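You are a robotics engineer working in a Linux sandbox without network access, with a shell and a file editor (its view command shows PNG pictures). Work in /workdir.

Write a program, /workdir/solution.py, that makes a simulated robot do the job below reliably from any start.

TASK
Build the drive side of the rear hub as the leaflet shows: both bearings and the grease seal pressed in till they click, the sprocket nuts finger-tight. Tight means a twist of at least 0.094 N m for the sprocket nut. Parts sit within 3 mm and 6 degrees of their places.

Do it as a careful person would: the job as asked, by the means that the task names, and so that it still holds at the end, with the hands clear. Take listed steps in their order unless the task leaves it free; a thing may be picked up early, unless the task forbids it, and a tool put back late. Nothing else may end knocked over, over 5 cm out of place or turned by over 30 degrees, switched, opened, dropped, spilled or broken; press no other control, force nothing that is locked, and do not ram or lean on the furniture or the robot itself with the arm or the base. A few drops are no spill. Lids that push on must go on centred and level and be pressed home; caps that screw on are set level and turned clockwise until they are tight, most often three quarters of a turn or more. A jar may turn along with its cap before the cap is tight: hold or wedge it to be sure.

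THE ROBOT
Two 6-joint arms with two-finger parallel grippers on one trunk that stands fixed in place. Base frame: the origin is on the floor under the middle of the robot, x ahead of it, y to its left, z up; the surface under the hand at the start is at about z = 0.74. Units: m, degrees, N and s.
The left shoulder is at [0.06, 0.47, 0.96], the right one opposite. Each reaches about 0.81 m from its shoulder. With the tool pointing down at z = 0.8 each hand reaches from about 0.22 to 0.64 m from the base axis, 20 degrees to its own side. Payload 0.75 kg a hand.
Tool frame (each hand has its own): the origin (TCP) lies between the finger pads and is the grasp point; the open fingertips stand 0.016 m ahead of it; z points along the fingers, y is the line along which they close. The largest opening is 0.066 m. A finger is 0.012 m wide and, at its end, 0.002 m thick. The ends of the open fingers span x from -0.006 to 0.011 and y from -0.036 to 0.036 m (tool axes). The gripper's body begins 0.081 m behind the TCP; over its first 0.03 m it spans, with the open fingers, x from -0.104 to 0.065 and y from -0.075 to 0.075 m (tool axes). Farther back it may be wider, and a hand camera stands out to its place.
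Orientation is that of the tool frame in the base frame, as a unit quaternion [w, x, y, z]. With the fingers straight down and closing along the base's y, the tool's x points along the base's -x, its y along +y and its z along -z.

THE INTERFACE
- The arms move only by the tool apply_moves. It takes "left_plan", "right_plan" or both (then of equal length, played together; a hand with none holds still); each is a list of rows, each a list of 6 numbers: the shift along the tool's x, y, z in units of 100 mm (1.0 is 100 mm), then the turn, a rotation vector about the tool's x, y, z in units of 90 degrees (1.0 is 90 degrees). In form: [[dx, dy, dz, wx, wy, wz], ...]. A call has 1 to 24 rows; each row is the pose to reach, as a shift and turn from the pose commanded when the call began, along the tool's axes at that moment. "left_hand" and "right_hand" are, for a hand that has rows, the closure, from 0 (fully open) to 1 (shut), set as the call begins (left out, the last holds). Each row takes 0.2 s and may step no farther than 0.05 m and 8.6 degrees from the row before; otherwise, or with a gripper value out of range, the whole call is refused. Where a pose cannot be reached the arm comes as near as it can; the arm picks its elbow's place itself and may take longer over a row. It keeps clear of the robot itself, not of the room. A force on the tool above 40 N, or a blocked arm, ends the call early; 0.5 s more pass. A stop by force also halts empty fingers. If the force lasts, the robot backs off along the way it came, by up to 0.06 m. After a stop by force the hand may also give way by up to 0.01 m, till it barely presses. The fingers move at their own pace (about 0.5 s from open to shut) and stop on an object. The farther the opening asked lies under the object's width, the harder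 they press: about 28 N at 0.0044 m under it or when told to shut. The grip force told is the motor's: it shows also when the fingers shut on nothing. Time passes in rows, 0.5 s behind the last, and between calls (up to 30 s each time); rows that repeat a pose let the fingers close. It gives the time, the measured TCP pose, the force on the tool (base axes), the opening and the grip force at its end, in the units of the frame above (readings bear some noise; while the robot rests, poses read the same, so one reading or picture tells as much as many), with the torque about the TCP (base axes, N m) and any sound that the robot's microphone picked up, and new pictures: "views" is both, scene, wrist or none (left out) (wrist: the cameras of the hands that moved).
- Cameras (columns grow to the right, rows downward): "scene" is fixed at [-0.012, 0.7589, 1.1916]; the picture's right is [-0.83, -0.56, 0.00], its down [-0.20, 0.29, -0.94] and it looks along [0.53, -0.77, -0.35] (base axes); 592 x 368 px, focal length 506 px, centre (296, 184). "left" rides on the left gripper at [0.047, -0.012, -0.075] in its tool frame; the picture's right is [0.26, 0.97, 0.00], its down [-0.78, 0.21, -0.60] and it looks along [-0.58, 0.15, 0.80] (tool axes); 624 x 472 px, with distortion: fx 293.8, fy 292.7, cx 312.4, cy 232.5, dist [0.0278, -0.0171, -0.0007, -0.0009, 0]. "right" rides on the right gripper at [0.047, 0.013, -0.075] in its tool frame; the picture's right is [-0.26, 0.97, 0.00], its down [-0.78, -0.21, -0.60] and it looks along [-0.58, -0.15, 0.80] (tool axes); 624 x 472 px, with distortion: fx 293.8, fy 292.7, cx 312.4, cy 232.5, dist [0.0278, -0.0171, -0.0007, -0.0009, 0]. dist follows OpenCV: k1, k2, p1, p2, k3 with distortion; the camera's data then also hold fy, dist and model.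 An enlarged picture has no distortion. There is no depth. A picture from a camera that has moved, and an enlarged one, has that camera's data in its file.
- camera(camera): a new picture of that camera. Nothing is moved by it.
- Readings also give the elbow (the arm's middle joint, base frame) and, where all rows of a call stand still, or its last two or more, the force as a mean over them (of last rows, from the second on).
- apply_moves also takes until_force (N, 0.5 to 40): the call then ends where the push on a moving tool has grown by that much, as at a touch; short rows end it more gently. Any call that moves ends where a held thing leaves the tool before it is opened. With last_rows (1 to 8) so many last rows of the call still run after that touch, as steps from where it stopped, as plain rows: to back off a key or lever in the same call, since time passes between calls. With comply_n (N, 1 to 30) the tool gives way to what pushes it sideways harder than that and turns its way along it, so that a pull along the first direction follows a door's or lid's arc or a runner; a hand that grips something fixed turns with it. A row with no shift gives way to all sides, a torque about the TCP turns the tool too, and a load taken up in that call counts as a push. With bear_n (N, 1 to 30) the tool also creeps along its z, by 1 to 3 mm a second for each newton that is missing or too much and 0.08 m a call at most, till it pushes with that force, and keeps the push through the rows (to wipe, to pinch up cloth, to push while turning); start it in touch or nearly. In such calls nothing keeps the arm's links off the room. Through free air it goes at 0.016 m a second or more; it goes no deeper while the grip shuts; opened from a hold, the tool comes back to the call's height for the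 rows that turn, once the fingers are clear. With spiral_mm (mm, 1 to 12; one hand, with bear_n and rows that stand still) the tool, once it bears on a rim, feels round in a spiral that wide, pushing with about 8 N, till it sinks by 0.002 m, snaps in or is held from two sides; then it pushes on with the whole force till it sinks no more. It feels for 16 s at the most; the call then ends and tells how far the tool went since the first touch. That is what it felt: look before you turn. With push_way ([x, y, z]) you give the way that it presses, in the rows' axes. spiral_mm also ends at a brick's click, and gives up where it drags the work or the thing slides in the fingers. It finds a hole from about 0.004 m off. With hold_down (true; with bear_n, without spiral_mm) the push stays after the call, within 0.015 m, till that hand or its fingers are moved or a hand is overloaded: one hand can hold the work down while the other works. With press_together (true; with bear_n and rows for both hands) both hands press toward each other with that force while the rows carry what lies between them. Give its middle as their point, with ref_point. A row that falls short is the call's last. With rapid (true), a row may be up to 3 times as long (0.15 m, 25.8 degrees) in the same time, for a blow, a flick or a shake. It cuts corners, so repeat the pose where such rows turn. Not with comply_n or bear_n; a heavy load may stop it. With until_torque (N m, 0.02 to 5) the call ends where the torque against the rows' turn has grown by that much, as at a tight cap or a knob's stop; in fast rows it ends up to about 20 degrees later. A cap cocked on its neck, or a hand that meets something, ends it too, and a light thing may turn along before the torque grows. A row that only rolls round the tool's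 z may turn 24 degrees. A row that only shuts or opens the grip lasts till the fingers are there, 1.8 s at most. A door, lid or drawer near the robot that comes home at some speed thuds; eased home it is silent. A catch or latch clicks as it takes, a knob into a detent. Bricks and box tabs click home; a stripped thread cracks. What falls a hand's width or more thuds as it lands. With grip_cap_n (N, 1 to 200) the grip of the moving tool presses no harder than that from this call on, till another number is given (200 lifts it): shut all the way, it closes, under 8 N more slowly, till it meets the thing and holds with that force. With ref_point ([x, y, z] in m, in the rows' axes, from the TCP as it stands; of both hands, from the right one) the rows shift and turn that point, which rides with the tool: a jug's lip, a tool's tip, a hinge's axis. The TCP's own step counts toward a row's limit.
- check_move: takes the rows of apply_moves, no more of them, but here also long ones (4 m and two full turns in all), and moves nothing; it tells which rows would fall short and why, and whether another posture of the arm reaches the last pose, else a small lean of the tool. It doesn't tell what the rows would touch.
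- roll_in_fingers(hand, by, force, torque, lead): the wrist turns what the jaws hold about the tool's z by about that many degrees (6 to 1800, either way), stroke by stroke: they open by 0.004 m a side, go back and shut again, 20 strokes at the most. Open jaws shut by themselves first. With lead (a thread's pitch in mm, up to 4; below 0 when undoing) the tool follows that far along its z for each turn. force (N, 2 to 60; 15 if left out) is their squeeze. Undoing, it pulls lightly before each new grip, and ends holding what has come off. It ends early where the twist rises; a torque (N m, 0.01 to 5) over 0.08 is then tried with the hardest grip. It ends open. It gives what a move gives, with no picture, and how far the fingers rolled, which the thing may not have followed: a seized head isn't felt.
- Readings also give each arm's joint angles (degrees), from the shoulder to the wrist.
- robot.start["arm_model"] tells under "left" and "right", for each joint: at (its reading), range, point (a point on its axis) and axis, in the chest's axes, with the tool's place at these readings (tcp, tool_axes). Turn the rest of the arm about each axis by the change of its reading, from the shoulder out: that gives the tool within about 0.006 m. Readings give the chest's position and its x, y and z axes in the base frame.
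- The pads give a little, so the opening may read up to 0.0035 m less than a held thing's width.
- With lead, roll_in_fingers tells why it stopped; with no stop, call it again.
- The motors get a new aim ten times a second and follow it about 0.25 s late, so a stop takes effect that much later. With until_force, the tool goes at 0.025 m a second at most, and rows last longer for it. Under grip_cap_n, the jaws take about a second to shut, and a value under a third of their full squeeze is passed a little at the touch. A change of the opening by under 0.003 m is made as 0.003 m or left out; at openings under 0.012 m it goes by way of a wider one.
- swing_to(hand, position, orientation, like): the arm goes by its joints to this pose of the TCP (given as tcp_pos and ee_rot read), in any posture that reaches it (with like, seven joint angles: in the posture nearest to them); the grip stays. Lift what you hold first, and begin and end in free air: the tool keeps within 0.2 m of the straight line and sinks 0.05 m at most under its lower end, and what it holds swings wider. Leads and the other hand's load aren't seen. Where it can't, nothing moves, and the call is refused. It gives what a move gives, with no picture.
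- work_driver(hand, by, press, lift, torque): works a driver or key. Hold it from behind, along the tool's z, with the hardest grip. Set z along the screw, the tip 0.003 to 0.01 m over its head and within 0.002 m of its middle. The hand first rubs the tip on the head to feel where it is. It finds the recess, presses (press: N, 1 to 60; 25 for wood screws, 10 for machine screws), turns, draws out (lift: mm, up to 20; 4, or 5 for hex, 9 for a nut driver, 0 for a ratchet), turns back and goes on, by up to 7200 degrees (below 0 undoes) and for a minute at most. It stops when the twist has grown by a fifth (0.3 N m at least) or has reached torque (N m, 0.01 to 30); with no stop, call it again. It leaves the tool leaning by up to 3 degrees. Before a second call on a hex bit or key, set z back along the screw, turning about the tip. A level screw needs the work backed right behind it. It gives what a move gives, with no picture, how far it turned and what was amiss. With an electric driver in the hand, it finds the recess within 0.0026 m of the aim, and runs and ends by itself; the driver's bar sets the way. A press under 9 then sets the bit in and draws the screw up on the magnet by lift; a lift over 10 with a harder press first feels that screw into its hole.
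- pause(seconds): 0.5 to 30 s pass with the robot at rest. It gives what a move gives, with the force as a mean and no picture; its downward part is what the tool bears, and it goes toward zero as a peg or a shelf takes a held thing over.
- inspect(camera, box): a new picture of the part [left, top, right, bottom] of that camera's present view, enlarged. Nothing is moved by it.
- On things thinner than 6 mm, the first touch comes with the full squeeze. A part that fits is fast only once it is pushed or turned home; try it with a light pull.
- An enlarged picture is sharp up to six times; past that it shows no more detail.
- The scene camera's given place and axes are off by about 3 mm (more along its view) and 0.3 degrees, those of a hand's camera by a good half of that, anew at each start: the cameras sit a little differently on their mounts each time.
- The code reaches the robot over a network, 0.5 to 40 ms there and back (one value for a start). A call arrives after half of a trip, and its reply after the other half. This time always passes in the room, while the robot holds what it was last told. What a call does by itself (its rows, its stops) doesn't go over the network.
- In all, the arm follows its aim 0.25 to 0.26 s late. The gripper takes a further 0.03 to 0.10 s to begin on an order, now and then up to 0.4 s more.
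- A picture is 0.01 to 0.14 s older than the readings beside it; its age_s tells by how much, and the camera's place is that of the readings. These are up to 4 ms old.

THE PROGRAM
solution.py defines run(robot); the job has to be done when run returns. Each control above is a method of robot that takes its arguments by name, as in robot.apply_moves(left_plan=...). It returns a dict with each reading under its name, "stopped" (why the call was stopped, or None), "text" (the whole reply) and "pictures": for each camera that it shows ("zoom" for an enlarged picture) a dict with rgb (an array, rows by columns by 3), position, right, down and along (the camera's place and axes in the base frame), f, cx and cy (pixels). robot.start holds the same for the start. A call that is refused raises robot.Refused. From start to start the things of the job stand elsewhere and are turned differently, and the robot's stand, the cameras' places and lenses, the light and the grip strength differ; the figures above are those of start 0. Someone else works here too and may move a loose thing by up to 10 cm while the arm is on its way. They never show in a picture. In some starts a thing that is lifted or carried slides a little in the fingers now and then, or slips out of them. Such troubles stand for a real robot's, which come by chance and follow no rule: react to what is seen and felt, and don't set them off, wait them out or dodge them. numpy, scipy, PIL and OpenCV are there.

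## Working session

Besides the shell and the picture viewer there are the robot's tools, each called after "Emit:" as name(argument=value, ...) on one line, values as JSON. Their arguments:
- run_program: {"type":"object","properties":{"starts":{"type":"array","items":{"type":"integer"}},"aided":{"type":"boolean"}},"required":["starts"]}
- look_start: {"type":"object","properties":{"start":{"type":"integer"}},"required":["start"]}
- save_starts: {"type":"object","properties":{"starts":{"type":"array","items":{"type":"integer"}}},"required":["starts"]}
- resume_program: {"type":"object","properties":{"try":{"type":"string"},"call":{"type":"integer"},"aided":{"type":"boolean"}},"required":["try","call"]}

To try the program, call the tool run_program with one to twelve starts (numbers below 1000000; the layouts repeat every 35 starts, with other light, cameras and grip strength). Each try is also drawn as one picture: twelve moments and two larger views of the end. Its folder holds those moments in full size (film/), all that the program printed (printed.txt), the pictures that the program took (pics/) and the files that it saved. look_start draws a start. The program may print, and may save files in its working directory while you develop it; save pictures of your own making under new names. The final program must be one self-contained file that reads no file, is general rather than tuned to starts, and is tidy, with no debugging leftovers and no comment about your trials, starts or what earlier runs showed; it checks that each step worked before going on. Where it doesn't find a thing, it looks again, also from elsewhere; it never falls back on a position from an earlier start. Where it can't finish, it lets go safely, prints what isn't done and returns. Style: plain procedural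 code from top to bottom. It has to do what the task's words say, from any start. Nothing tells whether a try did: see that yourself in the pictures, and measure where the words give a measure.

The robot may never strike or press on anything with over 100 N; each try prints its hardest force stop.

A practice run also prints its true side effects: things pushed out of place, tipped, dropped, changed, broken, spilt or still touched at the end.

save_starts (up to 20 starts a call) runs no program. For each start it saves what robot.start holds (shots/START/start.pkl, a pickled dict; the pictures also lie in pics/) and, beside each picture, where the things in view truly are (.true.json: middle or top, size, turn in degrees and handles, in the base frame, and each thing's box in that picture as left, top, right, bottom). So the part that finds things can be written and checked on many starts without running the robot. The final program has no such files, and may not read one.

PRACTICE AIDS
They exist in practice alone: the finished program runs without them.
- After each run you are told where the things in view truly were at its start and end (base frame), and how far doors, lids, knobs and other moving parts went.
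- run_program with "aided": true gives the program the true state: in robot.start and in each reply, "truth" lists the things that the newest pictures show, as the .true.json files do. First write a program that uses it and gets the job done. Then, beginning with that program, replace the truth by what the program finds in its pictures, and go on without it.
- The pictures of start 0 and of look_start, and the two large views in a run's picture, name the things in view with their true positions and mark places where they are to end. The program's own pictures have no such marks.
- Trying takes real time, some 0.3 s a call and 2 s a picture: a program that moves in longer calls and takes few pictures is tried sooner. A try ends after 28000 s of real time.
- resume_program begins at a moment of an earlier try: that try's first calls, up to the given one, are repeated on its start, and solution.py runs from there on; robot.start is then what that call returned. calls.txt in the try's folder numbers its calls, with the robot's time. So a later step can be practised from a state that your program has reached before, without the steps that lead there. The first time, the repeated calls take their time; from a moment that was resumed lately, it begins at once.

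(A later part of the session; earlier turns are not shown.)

```bash
cd /workdir; cat src/50_arm.py src/60_motion.py
```

```text
# ---------------------------------------------------------------- the arms' geometry
# An arm has two chains: `told` gives poses as the robot reads them, and `true` gives them in the frame of the
# work, whose origin lies on the tray under the hub's spindle.

HANDS = ("left", "right")
LOW_JOINTS = np.array([-120, -60, 12, -165, 14, -166]) * DEG
HIGH_JOINTS = np.array([120, 78, 150, 165, 121, 166]) * DEG


def links_of(chain, joints):
    """Elbow, wrist, tool pose and joint axes. The joints are waist, shoulder, elbow, forearm, wrist and hand."""
    waist, shoulder, elbow, forearm, wrist, hand = np.moveaxis(joints + chain.offsets, -1, 0)
    plane = chain.axes @ spin(2, waist)
    upper, lower = plane @ spin(1, shoulder), plane @ spin(1, shoulder + elbow)
    rolled = lower @ spin(2, forearm)
    tool = np.zeros(plane.shape[:-2] + (4, 4))
    tool[..., :3, :3] = rolled @ spin(1, wrist) @ spin(2, hand)
    at_elbow = chain.shoulder + chain.lengths[0] * upper[..., 2]
    at_wrist = at_elbow + chain.lengths[1] * lower[..., 2]
    tool[..., :3, 3] = at_wrist + chain.lengths[2] * tool[..., :3, 2]
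    tool[..., 3, 3] = 1
    axes = np.stack([plane[..., 2], plane[..., 1], plane[..., 1], lower[..., 2], rolled[..., 1], tool[..., :3, 2]], -2)
    return at_elbow, at_wrist, tool, axes


def tool_at(chain, joints):
    return links_of(chain, joints)[2]


def jacobian(chain, joints, point=None):
    """Shift (of the TCP or another point of the hand) and turn per turn of each joint."""
    elbow, wrist, tool, axes = links_of(chain, joints)
    pivots = np.array([chain.shoulder, chain.shoulder, elbow, wrist, wrist, wrist])
    return np.c_[np.cross(axes, (tool[:3, 3] if point is None else point) - pivots), axes].T


def joints_for(chain, tools):
    """The joint angles for any array of tool poses; out of reach they leave the joints' ranges."""
    upper, lower, hand = chain.lengths
    reach = (tools[..., :3, 3] - hand * tools[..., :3, 2] - chain.shoulder) @ chain.axes
    waist = np.arctan2(reach[..., 1], reach[..., 0])
    elbow = np.arccos(np.clip(((reach ** 2).sum(-1) - upper ** 2 - lower ** 2) / (2 * upper * lower), -1, 1))
    shoulder = (np.arctan2(np.hypot(reach[..., 0], reach[..., 1]), reach[..., 2])
                - np.arctan2(lower * np.sin(elbow), upper + lower * np.cos(elbow)))
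    rest = np.swapaxes(chain.axes @ spin(2, waist) @ spin(1, shoulder + elbow), -1, -2) @ tools[..., :3, :3]
    return np.stack([waist, shoulder, elbow, np.arctan2(rest[..., 1, 2], rest[..., 0, 2]),
                     np.arccos(np.clip(rest[..., 2, 2], -1, 1)), np.arctan2(rest[..., 2, 1], -rest[..., 2, 0])],
                    -1) - chain.offsets


def joint_margin(joints):
    return np.minimum(joints - LOW_JOINTS, HIGH_JOINTS - joints).min(-1)


def read_pose(reply, hand):
    w, x, y, z = reply[hand + "_ee_rot"]
    return pose_of(reply[hand + "_tcp_pos"], Rotation.from_quat([x, y, z, w]).as_matrix())


def new_arm(start, hand):
    model = start["arm_model"][hand]
    points = np.array(model["point"] + [model["tcp"]])[[1, 3, 5, 7]] + start["chest position"]
    told = SimpleNamespace(axes=np.eye(3), shoulder=points[0], offsets=np.zeros(6),
                           lengths=np.linalg.norm(np.diff(points, axis=0), axis=1))
    joints = joints_for(told, pose_of(points[-1], Rotation.from_matrix(np.array(model["tool_axes"]).T).as_matrix()))
    signs = np.sign((links_of(told, joints)[3] * np.delete(model["axis"], 2, 0)).sum(1))
    return SimpleNamespace(hand=hand, told=told, true=SimpleNamespace(**vars(told)), signs=signs,
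                           zeros=joints - signs * np.delete(model["at"], 2) * DEG)


def read_joints(arm, reply):
    """The joint angles, refined by the finer reading of the tool's pose."""
    joints = arm.zeros + arm.signs * np.delete(reply[arm.hand + "_joint angles"], 2) * DEG
    weights = np.r_[np.ones(3) / (0.1 * MM), np.ones(3) / (0.05 * DEG)]
    slopes = jacobian(arm.told, joints) * weights[:, None]
    miss = step_between(tool_at(arm.told, joints), read_pose(reply, arm.hand)) * weights
    return joints + np.linalg.solve(slopes.T @ slopes + np.eye(6) / (0.035 * DEG) ** 2, slopes.T @ miss)


# ---------------------------------------------------------------- moving a soft arm

WIDEST = 66 * MM
STIFFNESS = np.array([0.75, 4.6, 3.96, 0.18, 0.65, 0.18]) / DEG
LEAST_STEP = np.array([0.1, 0.25, 0.3, 0.35, 0.27, 0.2]) * DEG
cell = SimpleNamespace()


def command(name, **arguments):
    reply = getattr(cell.robot, name)(**arguments)
    take_readings(reply)
    return reply


def take_readings(reply):
    for arm in cell.arms:
        arm.joints = read_joints(arm, reply)
        arm.gap = reply[arm.hand + "_finger_gap"]
        arm.wrench = np.r_[reply[arm.hand + "_wrist_force"], reply[arm.hand + "_wrist_torque"]]
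    cell.clicks += "click" in reply["text"].lower()


def tool_of(arm, joints=None):
    """Where the tool truly is at these readings of the joints."""
    return tool_at(arm.true, arm.joints if joints is None else joints)


def dead_band(arm, joints):
    """Middle and half width of the band in which each joint rests off its aim, from its sag and its friction."""
    elbow, wrist, tool, _ = links_of(arm.told, joints)
    load = -0.9 * sum(jacobian(arm.told, joints, point)[2] * (np.arange(6) < count) for point, count in (
        ((arm.told.shoulder + elbow) / 2, 2), ((elbow + wrist) / 2, 3), (wrist + 0.08 * tool[:3, 2], 6)))
    middle = np.array([0, 1.55, 0.9, 9.8, 1.3, 0]) * load * DEG
    if arm.held:
        weight = KINDS[arm.held.kind].mass * 9.81
        middle -= weight * jacobian(arm.told, joints, (tool @ arm.grasp)[:3, 3])[2] / STIFFNESS
    return middle + arm.bias, np.array([0.16, 0.2 + 0.75 * abs(load[1]), 0.36, 0.17, 0.19, 0.15]) * DEG


def spaced(arm, corners, pace):
    """Joint angles along a path, about `pace` apart at the tool; the first corner is left out."""
    path = []
    for start, end in zip(corners, corners[1:]):
        tools = tool_at(arm.told, start + np.linspace(0, 1, 9)[:, None] * (end - start))
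        steps = np.array([step_between(a, b) for a, b in zip(tools, tools[1:])]) * 8
        count = math.ceil(max(np.linalg.norm(steps[:, :3], axis=1).max() / pace, 1e-3,
                              np.linalg.norm(steps[:, 3:], axis=1).max() / (7.8 * DEG)))
        path += [start + (end - start) * (k + 1) / count for k in range(count)]
    return path


def play(arm, aims, **options):
    """Send joint aims as rows. The rows are rounded as the robot rounds them, which keeps its aim known."""
    aims = spaced(arm, [joints_for(arm.told, arm.aim)] + list(aims), 46 * MM)
    for part in np.array_split(aims, math.ceil(len(aims) / 24)):
        rows = []
        for step in inverse(arm.aim) @ tool_at(arm.told, part):
            twist = np.round(turn_vector(step[:3, :3]) / (90 * DEG), 3)
            rotation = turn(twist * 90 * DEG)
            shift = np.round((step[:3, 3] + arm.told.lengths[2] * (rotation[:, 2] - step[:3, 2])) * 10, 3)
            rows.append(shift.tolist() + twist.tolist())
        reply = command("apply_moves", views="none", **{arm.hand + "_plan": rows}, **options)
        arm.aim = arm.aim @ pose_of(shift / 10, rotation)
        if reply["stopped"]:
            arm.bias, arm.astray = np.zeros(6), True
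            arm.aim = tool_at(arm.told, arm.joints - dead_band(arm, arm.joints)[0])
            return False
    return True


def follow(arm, path, free=True, load=0.0, **options):
    """Take the joints along a path of readings, leading each through its dead band and by the give that a load
    (joint torques) causes. In free air, learn where the bands lie."""
    aims, previous = [], arm.joints
    lead = joints_for(arm.told, arm.aim) - arm.joints + dead_band(arm, arm.joints)[0]
    for joints in path:
        middle, half = dead_band(arm, joints)
        way = (joints - previous) / (0.03 * DEG)
        lead = np.clip(lead, -half, half)
        lead = lead + np.minimum(np.abs(way), 1) * (np.sign(way) * half - lead)
        aims.append(joints - middle + lead + load / STIFFNESS)
        before, previous = previous, joints
    done = play(arm, aims, **options)
    if done and free:
        middle, half = dead_band(arm, arm.joints)
        lag, moved = arm.joints - joints_for(arm.told, arm.aim) - middle, arm.joints - before
        slid = (np.abs(moved) > 0.4 * LEAST_STEP) & ((len(path) == 1) | (moved * way > 0) & (np.abs(way) > 1))
        arm.bias = arm.bias + 0.45 * (lag - np.where(slid, -np.sign(moved) * half, np.clip(lag, -half, half)))
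    return done


def miss_of(arm, goal, point):
    tool = tool_of(arm)
    return np.r_[carry(goal, point) - carry(tool, point), turn_vector(goal[:3, :3] @ tool[:3, :3].T)]


def correction(arm, goal, point):
    """Joint steps that mend a small miss. A joint sticks and then jumps, so as few as will do are used."""
    weights = 1 / np.r_[0.4 * MM, 0.4 * MM, 0.8 * MM, [0.6 * DEG] * 3]
    slopes = jacobian(arm.true, arm.joints, carry(tool_of(arm), point)) * weights[:, None]
    miss, choices = miss_of(arm, goal, point) * weights, []
    for used in itertools.product((0, 1), repeat=6):
        chosen = slopes * used
        step = np.linalg.solve(chosen.T @ chosen + np.eye(6) / (2 * DEG) ** 2, chosen.T @ miss)
        step = np.sign(step) * np.maximum(np.abs(step), 0.8 * LEAST_STEP) * used
        choices.append((((miss - slopes @ step) ** 2).sum() + ((0.35 * chosen * LEAST_STEP) ** 2).sum(), step))
    return min(choices, key=lambda choice: choice[0])[1]


def settle(arm, goal, point=(0, 0, 0.012), aside=0.7 * MM, along=1.2 * MM, tries=8):
    """Close in on a pose until a point of the tool is within `aside` across and `along` in height."""
    for attempt in range(tries + 1):
        miss, slack = miss_of(arm, goal, point), 1 + 0.06 * attempt
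        if np.hypot(*miss[:2]) < aside * slack and abs(miss[2]) < along * slack and np.linalg.norm(miss[3:]) < 1.5 * DEG:
            return True
        joints = np.clip(arm.joints + correction(arm, goal, point), LOW_JOINTS - 3 * DEG, HIGH_JOINTS + 3 * DEG)
        if attempt == tries or not follow(arm, [joints]):
            return False


def within_reach(arm, tool):
    """Joint readings for a pose, drawn in toward the shoulder if the arm is too short."""
    upper, lower, hand = arm.true.lengths
    reach = tool[:3, 3] - hand * tool[:3, 2] - arm.true.shoulder
    longest = upper ** 2 + lower ** 2 + 2 * upper * lower * math.cos(LOW_JOINTS[2] + arm.true.offsets[2])
    excess = max(0.0, math.hypot(*reach[:2]) - math.sqrt(longest - reach[2] ** 2))
    return np.clip(joints_for(arm.true, shifted(tool, -excess * heading(bearing_of(reach)))), LOW_JOINTS, HIGH_JOINTS)


def slide(arm, goal, pace=20 * MM, free=True, **options):
    """Move the tool in a straight line."""
    start = tool_of(arm)
    step = step_between(start, goal)
    count = math.ceil(max(np.linalg.norm(step[:3]) / pace, np.linalg.norm(step[3:]) / (7 * DEG), 1e-3))
    path = [within_reach(arm, nudged(start, step * (k + 1) / count)) for k in range(count)]
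    return follow(arm, path, free, **options)


def grip(arm, gap, force=200):
    options = {arm.hand + "_plan": [[0] * 6], arm.hand + "_hand": float(np.clip(1 - gap / WIDEST, 0, 1))}
    command("apply_moves", views="none", grip_cap_n=force, **options)


def room_for(arm, joints, balls, bodies, enough=12 * MM, floor=True):
    """The clearance of the forearm and of balls that ride on the tool, for an array of joint readings."""
    elbow, wrist, tools, _ = links_of(arm.true, joints)
    forearm = wrist[:, None] + np.array([0.15, 0.3, 0.45, 0.6])[:, None] * (elbow - wrist)[:, None]
    clouds = np.concatenate([balls[..., :3] @ np.swapaxes(tools[:, :3, :3], 1, 2) + tools[:, None, :3, 3], forearm], 1)
    radii = np.r_[balls.reshape((-1,) + balls.shape[-2:])[0, :, 3], [38 * MM] * 4]
    room = clearance(clouds, radii, bodies, enough)
    return np.minimum(room, (clouds[..., 2] - radii - floor_under(clouds, 1 * MM)).min(1)) if floor else room


def moving_balls(arm):
    balls = hand_cloud(arm.gap)
    if arm.held:
        points = carry(arm.grasp, KINDS[arm.held.kind].skin)
        balls = np.vstack([balls, np.c_[points, np.zeros(len(points))]])
    return balls


def raised(arm, joints, balls, level):
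    tool = tool_of(arm, joints)
    rise = level - (carry(tool, balls[:, :3])[:, 2] - balls[:, 3]).min()
    return within_reach(arm, shifted(tool, UP * rise)) if rise > 0 else joints


def travel(arm, goal, **options):
    """Take the arm to these joint readings over everything in between."""
    arm.parked = False
    balls, bodies = moving_balls(arm), obstacles(arm.held)
    needed = min(20 * MM, room_for(arm, np.array([arm.joints, goal]), balls, bodies, 20 * MM).min()) - 1 * MM
    straight = [arm.joints] + spaced(arm, [arm.joints, goal], 40 * MM)
    for level in TABLE + np.array([0, 50, 80, 120, 150, 180, 210, 240]) * MM:
        corners = [arm.joints] + [raised(arm, joints, balls, level) for joints in straight] + [goal]
        corners = [joints for k, joints in enumerate(corners) if k == 0 or np.any(joints != corners[k - 1])]
        path = np.array(spaced(arm, corners, 15 * MM) + [goal])
        away = np.minimum(*(np.linalg.norm((tool_of(arm, path) - tool_of(arm, end))[:, :3, 3], axis=1)
                            for end in (arm.joints, goal)))
        if np.all(room_for(arm, path, balls, bodies, 20 * MM) > np.minimum(needed + 0.2 * away, 19 * MM)):
            break
    arm.bias = arm.bias * (arm.astray or np.abs(goal - arm.joints).max() < 20 * DEG)
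    return follow(arm, spaced(arm, corners, 42 * MM) + [goal], **options)


def park(arm):
    """Fold the arm away on its own side; a swing there also makes its aim known again."""
    joints = np.array([-8 * np.sign(arm.told.shoulder[1]), -8, 95, 0, 85, np.clip(arm.joints[5] / DEG, -150, 150)]) * DEG
    travel(arm, joints)
    arm.parked = True
    if arm.astray:
        tool = tool_at(arm.told, joints)
        position, (x, y, z, w) = np.round(tool[:3, 3], 3), np.round(Rotation.from_matrix(tool[:3, :3]).as_quat(), 3)
        command("swing_to", hand=arm.hand, position=position.tolist(), orientation=[float(v) for v in (w, x, y, z)])
        arm.aim = pose_of(position, Rotation.from_quat([x, y, z, w]).as_matrix())
        arm.bias, arm.astray = np.zeros(6), False


def take_turn(arm):
    for other in cell.arms:
        if other is not arm and not other.parked:
            park(other)
```

```bash
cd /workdir; cat src/70_looking.py src/75_planning.py
```

```text
# ---------------------------------------------------------------- looking, and learning the arms' errors from the hub

def look(arm, centre=None, radius=0.0):
    """A picture from the hand's camera, enlarged on a ball if one is given; its pose is corrected."""
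    optics, share = arm.optics, 1.0
    if centre is not None:
        optics.pose = tool_of(arm) @ arm.mount
        rim = pixels_of(optics, centre + radius * np.vstack([optics.pose[:3, :2].T, -optics.pose[:3, :2].T]))
        share = np.clip((np.ptp(rim, axis=0) / optics.size).max(), 1 / 6, 1)
    if share > 0.9:
        view = view_of(cell.robot.camera(camera=arm.hand)["pictures"][arm.hand])
    else:
        half = optics.size / 2 * share
        middle = np.clip((rim.min(0) + rim.max(0)) / 2, half, optics.size - half)
        box = [round(v) for v in np.r_[middle - half, middle + half]]
        view = view_of(cell.robot.inspect(camera=arm.hand, box=box)["pictures"]["zoom"])
    view.arm, view.gap, view.joints = arm, arm.gap, joints_for(arm.told, view.pose @ inverse(arm.told_mount))
    place_view(view)
    mask_fingers(view, view.tool, arm.gap)
    return view


def place_view(view):
    view.tool = tool_of(view.arm, view.joints)
    view.pose = view.tool @ view.arm.mount


def viewpoints(arm, target, distances, spot=-16 * DEG):
    """Joint readings that show a point in the part of the picture that the fingers leave free, the angle of
    each line of sight from the vertical, and its length."""
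    azimuth, slant, roll, distance = (grid.ravel() for grid in np.meshgrid(
        np.arange(0, 360, 20) * DEG, np.arange(0, 61, 10) * DEG, np.arange(0, 360, 20) * DEG, distances))
    sight = spin(2, azimuth) @ spin(1, math.pi - slant) @ spin(2, roll)
    cameras = np.tile(np.eye(4), (len(sight), 1, 1))
    cameras[:, :3, :3] = sight @ turn([spot, 0, 0])
    cameras[:, :3, 3] = target - sight[:, :, 2] * distance[:, None]
    tools = cameras @ inverse(arm.mount)
    joints = joints_for(arm.true, tools)
    good = (joint_margin(joints) > 3 * DEG) & (tools[:, 2, 2] < -0.5)
    return joints[good], slant[good], distance[good]


def effort(arm, joints):
    """About how long the way to these joint readings is, in metres at the tool."""
    return np.abs((joints - arm.joints) * [0.6, 0.6, 0.4, 0.33, 0.33, 0.33]).max(-1)


def first_clear(arm, joints, cost, needed):
    """The cheapest of these joint readings at which the hand is clear of everything, or None."""
    order = np.argsort(cost)
    for batch in np.array_split(order, len(order) // 40 + 1):
        if len(batch):
            clear = room_for(arm, joints[batch], moving_balls(arm), obstacles(arm.held), needed) >= needed
            if clear.any():
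                return joints[batch[clear.argmax()]]
    return None


def look_down_on(arm, target, distance, slant=0.0):
    """Bring the camera over a point. Tells whether a place for it was found."""
    take_turn(arm)
    joints, slants, distances = viewpoints(arm, target, distance * np.array([1, 1.15, 1.3, 1.5]))
    goal = first_clear(arm, joints, 3 * np.abs(slants - slant) + 6 * distances + 0.6 * effort(arm, joints), 60 * MM)
    return goal is not None and travel(arm, goal)


def wobble_at(view, point):
    """The covariance, about a point, of what the readings leave unknown of a camera's pose."""
    away = lever(point - view.tool[:3, 3] + view.arm.true.lengths[2] * view.tool[:3, 2])
    return away @ np.linalg.inv(firmness(0.4 * MM, 0.12 * DEG)) @ away.T


def take_sighting(view, found):
    """Note where a view showed the hub and its tray, and work out anew the errors of that arm and its camera."""
    arm, chain = view.arm, view.arm.true
    firm = np.linalg.inv(4 * np.linalg.inv(found.firm + firmness(0.1, 1.0)) + wobble_at(view, found.pose[:3, 3]))
    arm.sightings.append((view.joints, inverse(view.pose) @ found.pose, firm))
    spread = np.r_[[0.3] * 3, np.array([0.3, 0.3, 20, 1e-3, 1, 1, 3, 2, 4]) * DEG, [1.8 * MM] * 3, [0.2 * DEG] * 3]
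    for _ in range(3):
        normal = np.diag(1 / spread ** 2)
        pull = -normal @ np.r_[0, 0, 0, turn_vector(turn_onto(UP, chain.axes[:, 2]))[:2], 0, chain.offsets,
                               step_between(arm.told_mount, arm.mount)]
        for joints, seen, firm in arm.sightings:
            tool = tool_of(arm, joints)
            camera = tool @ arm.mount
            hub = camera @ seen
            slopes = np.hstack([lever(hub[:3, 3] - chain.shoulder), jacobian(chain, joints, hub[:3, 3]),
                                lever(hub[:3, 3] - camera[:3, 3]) @ np.kron(np.eye(2), tool[:3, :3])])
            miss = step_between(ORIGIN, hub)
            weight = firm / max(1.0, miss @ firm @ miss / 25) ** 0.5
            normal += slopes.T @ weight @ slopes
            pull -= slopes.T @ weight @ miss
        step = np.linalg.solve(normal, pull)
        chain.shoulder, chain.axes = chain.shoulder + step[:3], turn(step[3:6]) @ chain.axes
        chain.offsets, arm.mount = chain.offsets + step[6:12], nudged(arm.mount, step[12:])
    place_view(view)


def search_hub(view):
    """The best fit of the hub anywhere on the table in a picture."""
    best, where = -1.0, ORIGIN
    steps = np.arange(-48, 49, 6) * MM
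    shifts = np.stack(np.meshgrid(steps, steps, [0]), -1).reshape(-1, 3)
    for x, y in itertools.product(np.arange(-0.2, 0.21, 0.1), np.arange(-0.4, 0.41, 0.1)):
        pose = pose_of((x, y, 0))
        points, tangents = outline(view, HUB, pose, most=200)
        if len(points) > 60:
            normals = drawn(view, points, tangents, pose)[1]
            scores = agreement(view, pixels_of(view, carry(pose, points) + shifts[:, None]), normals, 2).mean(1)
            if scores.max() * min(1, len(points) / 200) > best:
                best, where = scores.max() * min(1, len(points) / 200), shifted(pose, shifts[scores.argmax()])
    return fit([view], HUB, where, firmness(0.02, 4 * DEG), search=10, reaches=(9, 7, 5, 3, 3))


def find_hub(arm):
    """Look over the table from several places until the hub shows."""
    for x, y in ((0, 0), (0, -0.18), (0, 0.18), (0.1, 0), (-0.1, -0.08)):
        if look_down_on(arm, np.array([x, y, 0]), 0.4):
            view = look(arm)
            found = search_hub(view)
            if found.share > 0.55 and found.count > 200:
                for other in cell.arms:
                    if other is not arm and not other.sightings:
                        other.true.shoulder = other.true.shoulder - found.pose[:3, 3] * [1, 1, 0]
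                take_sighting(view, found)
                return True
    return False


def calibrate(arm):
    """See the hub from postures that differ as much as they can."""
    top = UP * 60 * MM
    joints, slant, distance = viewpoints(arm, top, [0.22, 0.27, 0.33, 0.4])
    scale, visited, doubt = np.array([3, 3, 1.5, 1, 1.5, 0.5]), [arm.joints], 12 * MM
    for _ in range(7):
        novelty = np.min([np.linalg.norm((joints - seen) * scale, axis=1) for seen in visited], 0)
        goal = first_clear(arm, joints, 8 * distance + 0.7 * effort(arm, joints) - np.minimum(novelty, 2), 45 * MM)
        if goal is None:
            break
        visited.append(goal)
        travel(arm, goal)
        view = look(arm, top, 85 * MM + doubt)
        found = fit([view], HUB, ORIGIN, firmness(doubt, doubt * 5), search=view.focal[0] * doubt * 10,
                    reaches=(12, 7, 4, 3))
        if found.share > 0.5 and found.count > 150:
            take_sighting(view, found)
            doubt = max(4 * MM, 0.7 * doubt)
    return len(arm.sightings) >= 4


def set_up(robot):
    cell.robot, cell.things, cell.clicks = robot, [], 0
    cell.arms = [new_arm(robot.start, hand) for hand in HANDS]
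    take_readings(robot.start)
    for arm in cell.arms:
        arm.true.shoulder = arm.told.shoulder - [0.53, 0.05, 0.74 - TABLE]
        arm.aim, arm.astray, arm.parked = tool_at(arm.told, arm.joints), True, False
        arm.bias, arm.held, arm.sightings = np.zeros(6), None, []
        arm.optics = view_of(robot.start["pictures"][arm.hand])
        arm.mount = arm.told_mount = inverse(arm.aim) @ arm.optics.pose


# ---------------------------------------------------------------- choosing an arm, a grip and places to regrip

TIP = np.array([2.5, 0, 16]) * MM
TOES = TIP + np.array([[-6, 0, 0], [6, 0, 0]]) * MM
SLACK = 8 * MM
REGRIP = 5.0


def pinches(width, toes, bites=(6,), middle=(0, 0), across=90, tilts=range(-60, 61, 3), cost=0.0, frame=ORIGIN):
    """Grips as (tool pose in the part's frame, width, cost). The jaws close along the bearing `across`, their
    lowest corner is at a height in `toes`, and their tips reach `bites` past the middle; the first of each is best."""
    grips = []
    for tilt, roll, toe, bite in itertools.product(tilts, (0, 180), toes, bites):
        axes = spin(2, (across - 90) * DEG) @ spin(1, (180 - tilt) * DEG) @ spin(2, roll * DEG)
        anchor = TIP - UP * bite * MM
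        place = np.r_[np.array(middle) * MM, toe * MM - ((TOES - anchor) @ axes[2]).min()]
        grips.append((frame @ pose_of(place - axes @ anchor, axes), width * MM,
                      cost + 0.5 * toes.index(toe) + 0.5 * bites.index(bite)))
    return grips


def upside_down(kind):
    return pose_of(UP * KINDS[kind].height, np.diag([-1.0, 1, -1]))


def grips_for(kind):
    level, steep = range(0, 61, 3), range(0, 91, 3)
    if kind == "tube":
        return pinches(19.5, (32, 17), (6, 3.5), tilts=steep)
    if kind in ("hub bearing", "carrier bearing", "seal"):
        return pinches(2 * KINDS[kind].radius / MM, (2.2, 4.5), tilts=level)
    if kind == "collar":
        return pinches(24, (9.5, 3), (6, 3.5), tilts=steep)
    if kind == "O-ring":
        return pinches(53, (-1,), (4,), tilts=level)
    if kind == "sleeve":
        return (pinches(16.6, (4.2,), (6, 3), tilts=steep)
                + pinches(23, (-3.5,), (3,), tilts=steep, cost=1, frame=upside_down(kind)))
    if kind == "nut":
        return (pinches(13, (2.6,), (5, 2.5), tilts=steep)
                + pinches(16.3, (-4.5,), (4, 2.5), tilts=steep, cost=1, frame=upside_down(kind)))
    if kind == "carrier":
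        return sum((pinches(53.8, (24,), (7,), across=across, tilts=level) for across in range(0, 90, 10)), [])
    if kind == "sprocket":
        return sum((pinches(44.5, (1.5,), (3.5,), 50 * heading(k * 360 / 34 * DEG)[:2], k * 360 / 34)
                    for k in range(17)), [])
    return sum((pinches(width, (11, 3), middle=(x, side * y), across=side * across, cost=cost)
                for side in (-1, 1) for width, x, y, across, cost in ((26.6, 0, 9, 5, 0), (25, -1.5, 17, 14, 1))), [])


def prepare_grips():
    for name, kind in KINDS.items():
        kind.grips, kind.widths, kind.costs = map(np.array, zip(*grips_for(name)))
        count = kind.folds or 24
        turns = [pose_of(rotation=spin(2, k * 2 * math.pi / count)) for k in range(count)]
        kind.turns = np.array(turns + [upside_down(name) @ each for each in turns if kind.flips])


def posture_cost(arm, tools, widths):
    """How awkward each tool pose is for an arm; infinite if out of reach or down on the table."""
    cost = np.full(tools.shape[:-2], np.inf)
    fair = tools[..., 2, 2] < -0.4
    tools, widths = tools[fair], np.broadcast_to(widths, fair.shape)[fair]
    joints = joints_for(arm.true, tools)
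    toes = np.vstack([TOES, TOES]) + np.multiply.outer(widths / 2 + SLACK / 2 + 2 * MM, np.outer([1, 1, -1, -1], [0, 1, 0]))
    toes = toes @ np.swapaxes(tools[:, :3, :3], 1, 2) + tools[:, None, :3, 3]
    body = (tools[:, 2, :3] @ BODY_BALLS[:, :3].T + tools[:, 2, 3:] - BODY_BALLS[:, 3]).min(1)
    margin = joint_margin(joints)
    good = (margin > 4 * DEG) & (body > TABLE + 2 * MM) & ((toes[..., 2] - floor_under(toes, 1 * MM)).min(1) > 0.8 * MM)
    sight = tools[:, 2, :3] @ unit(TIP - arm.mount[:3, 3])
    awkward = (1.5 * (1 - tools[:, 2, 2] ** 2) + 1.5 * (1 - sight ** 2) + 4 * tools[:, 2, 1] ** 2
               + np.maximum(0, 1 - margin / (14 * DEG)) + 3 * np.maximum(0, 1 - (joints[:, 2] - 16 * DEG) / (36 * DEG)) ** 2)
    cost[fair] = np.where(good, awkward, np.inf)
    return cost


def site_of(thing, pose, drop=0.0):
    """A pose in which a part can rest, with the cost of each arm, turn of the part and grip there. It may be let
    go up to `drop` above it."""
    kind = KINDS[thing.kind]
    tools = pose @ kind.turns[:, None] @ kind.grips
    cost = np.stack([posture_cost(arm, tools, kind.widths) for arm in cell.arms])
    return SimpleNamespace(pose=pose, drop=drop, cost=cost, checked=np.isinf(cost), rise=np.zeros(cost.shape, np.float32))


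def way_up(tool):
    """The way in which open jaws leave a part: as near to upward as their faces allow."""
    return unit(UP - tool[..., :3, 1] * tool[..., 2:3, 1])


def check_site(thing, site, side, turns, grips):
    """Find out how low the open hand can go there, and raise the costs by how tight it is."""
    kind, arm = KINDS[thing.kind], cell.arms[side]
    tools, balls = site.pose @ kind.turns[turns] @ kind.grips[grips], hand_cloud(kind.widths[grips] + SLACK)
    roomy = balls + np.multiply.outer(np.minimum(0.12 * (TIP[2] - balls[..., 2]), 10 * MM), [0, 0, 0, 1])
    others = obstacles(thing)

    def room(which, rise, cloud, bodies, floor=True):
        moved = tools[which].copy()
        moved[:, :3, 3] += way_up(moved) * np.reshape(rise, (-1, 1))
        joints = joints_for(arm.true, moved)
        return np.where(joint_margin(joints) > 2 * DEG, room_for(arm, joints, cloud[which], bodies, 3 * MM, floor), -1)

    rise = np.full(len(tools), np.inf)
    left = np.flatnonzero(room(slice(None), 0, balls, [(kind.solids, site.pose)]) > 0.8 * MM)
    for height in np.arange(0, site.drop + 0.1 * MM, 2 * MM):
        if len(left):
            clear = room(left, height, balls, others) > 1.2 * MM
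            rise[left[clear]], left = height, left[~clear]
    extra, fair = rise * 100, np.flatnonzero(np.isfinite(rise))
    for height in (9 * MM, 20 * MM, 35 * MM, 55 * MM):
        if len(fair):
            clear = room(fair, rise[fair] + height, balls, others) > 1.2 * MM
            extra[fair[~clear]], fair = np.inf, fair[clear]
    if len(fair):
        extra[fair] += 0.3 * np.maximum(0, 3 - room(fair, rise[fair], roomy, others, floor=False) / MM)
    site.cost[side, turns, grips] += extra
    site.rise[side, turns, grips], site.checked[side, turns, grips] = rise, True


def cheapest_way(thing, start, goals, relays):
    """The moves (arm's side, grip, site from, site to) that bring a part to one of its goals, and their cost."""
    kind, sites = KINDS[thing.kind], [start] + relays + goals
    least = np.array([site.cost.min(1) for site in sites]) + kind.costs / 2
    while True:
        to_go = [np.where(np.arange(len(sites)) > len(relays), 0.0, np.inf)]
        for _ in range(4 if relays else 1):
            onward = (least + to_go[-1][:, None, None]).min(0)
            to_go.append(np.minimum(to_go[-1], (least + onward).min((1, 2)) + REGRIP))
        if np.isinf(to_go[-1][0]):
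            return [], np.inf
        moves, here, sure = [], 0, True
        for rest in to_go[-2::-1]:
            if here <= len(relays):
                totals = least[here] + least + rest[:, None, None]
                there, side, grip = np.unravel_index(totals.argmin(), totals.shape)
                moves.append((side, grip, sites[here], sites[there]))
                for end, other in ((here, there), (there, here)):
                    site = sites[end]
                    hope = np.where(site.checked[side], np.inf, site.cost[side] + least[other, side] + kind.costs / 2)
                    if np.isfinite(hope[site.cost[side, :, grip].argmin(), grip]):
                        best = np.argsort(hope, axis=None)[:min(40, np.isfinite(hope).sum())]
                        check_site(thing, site, side, *np.unravel_index(best, hope.shape))
                        least[end], sure = site.cost.min(1) + kind.costs / 2, False
                here = there
        if sure:
            return moves, to_go[-1][0]
```

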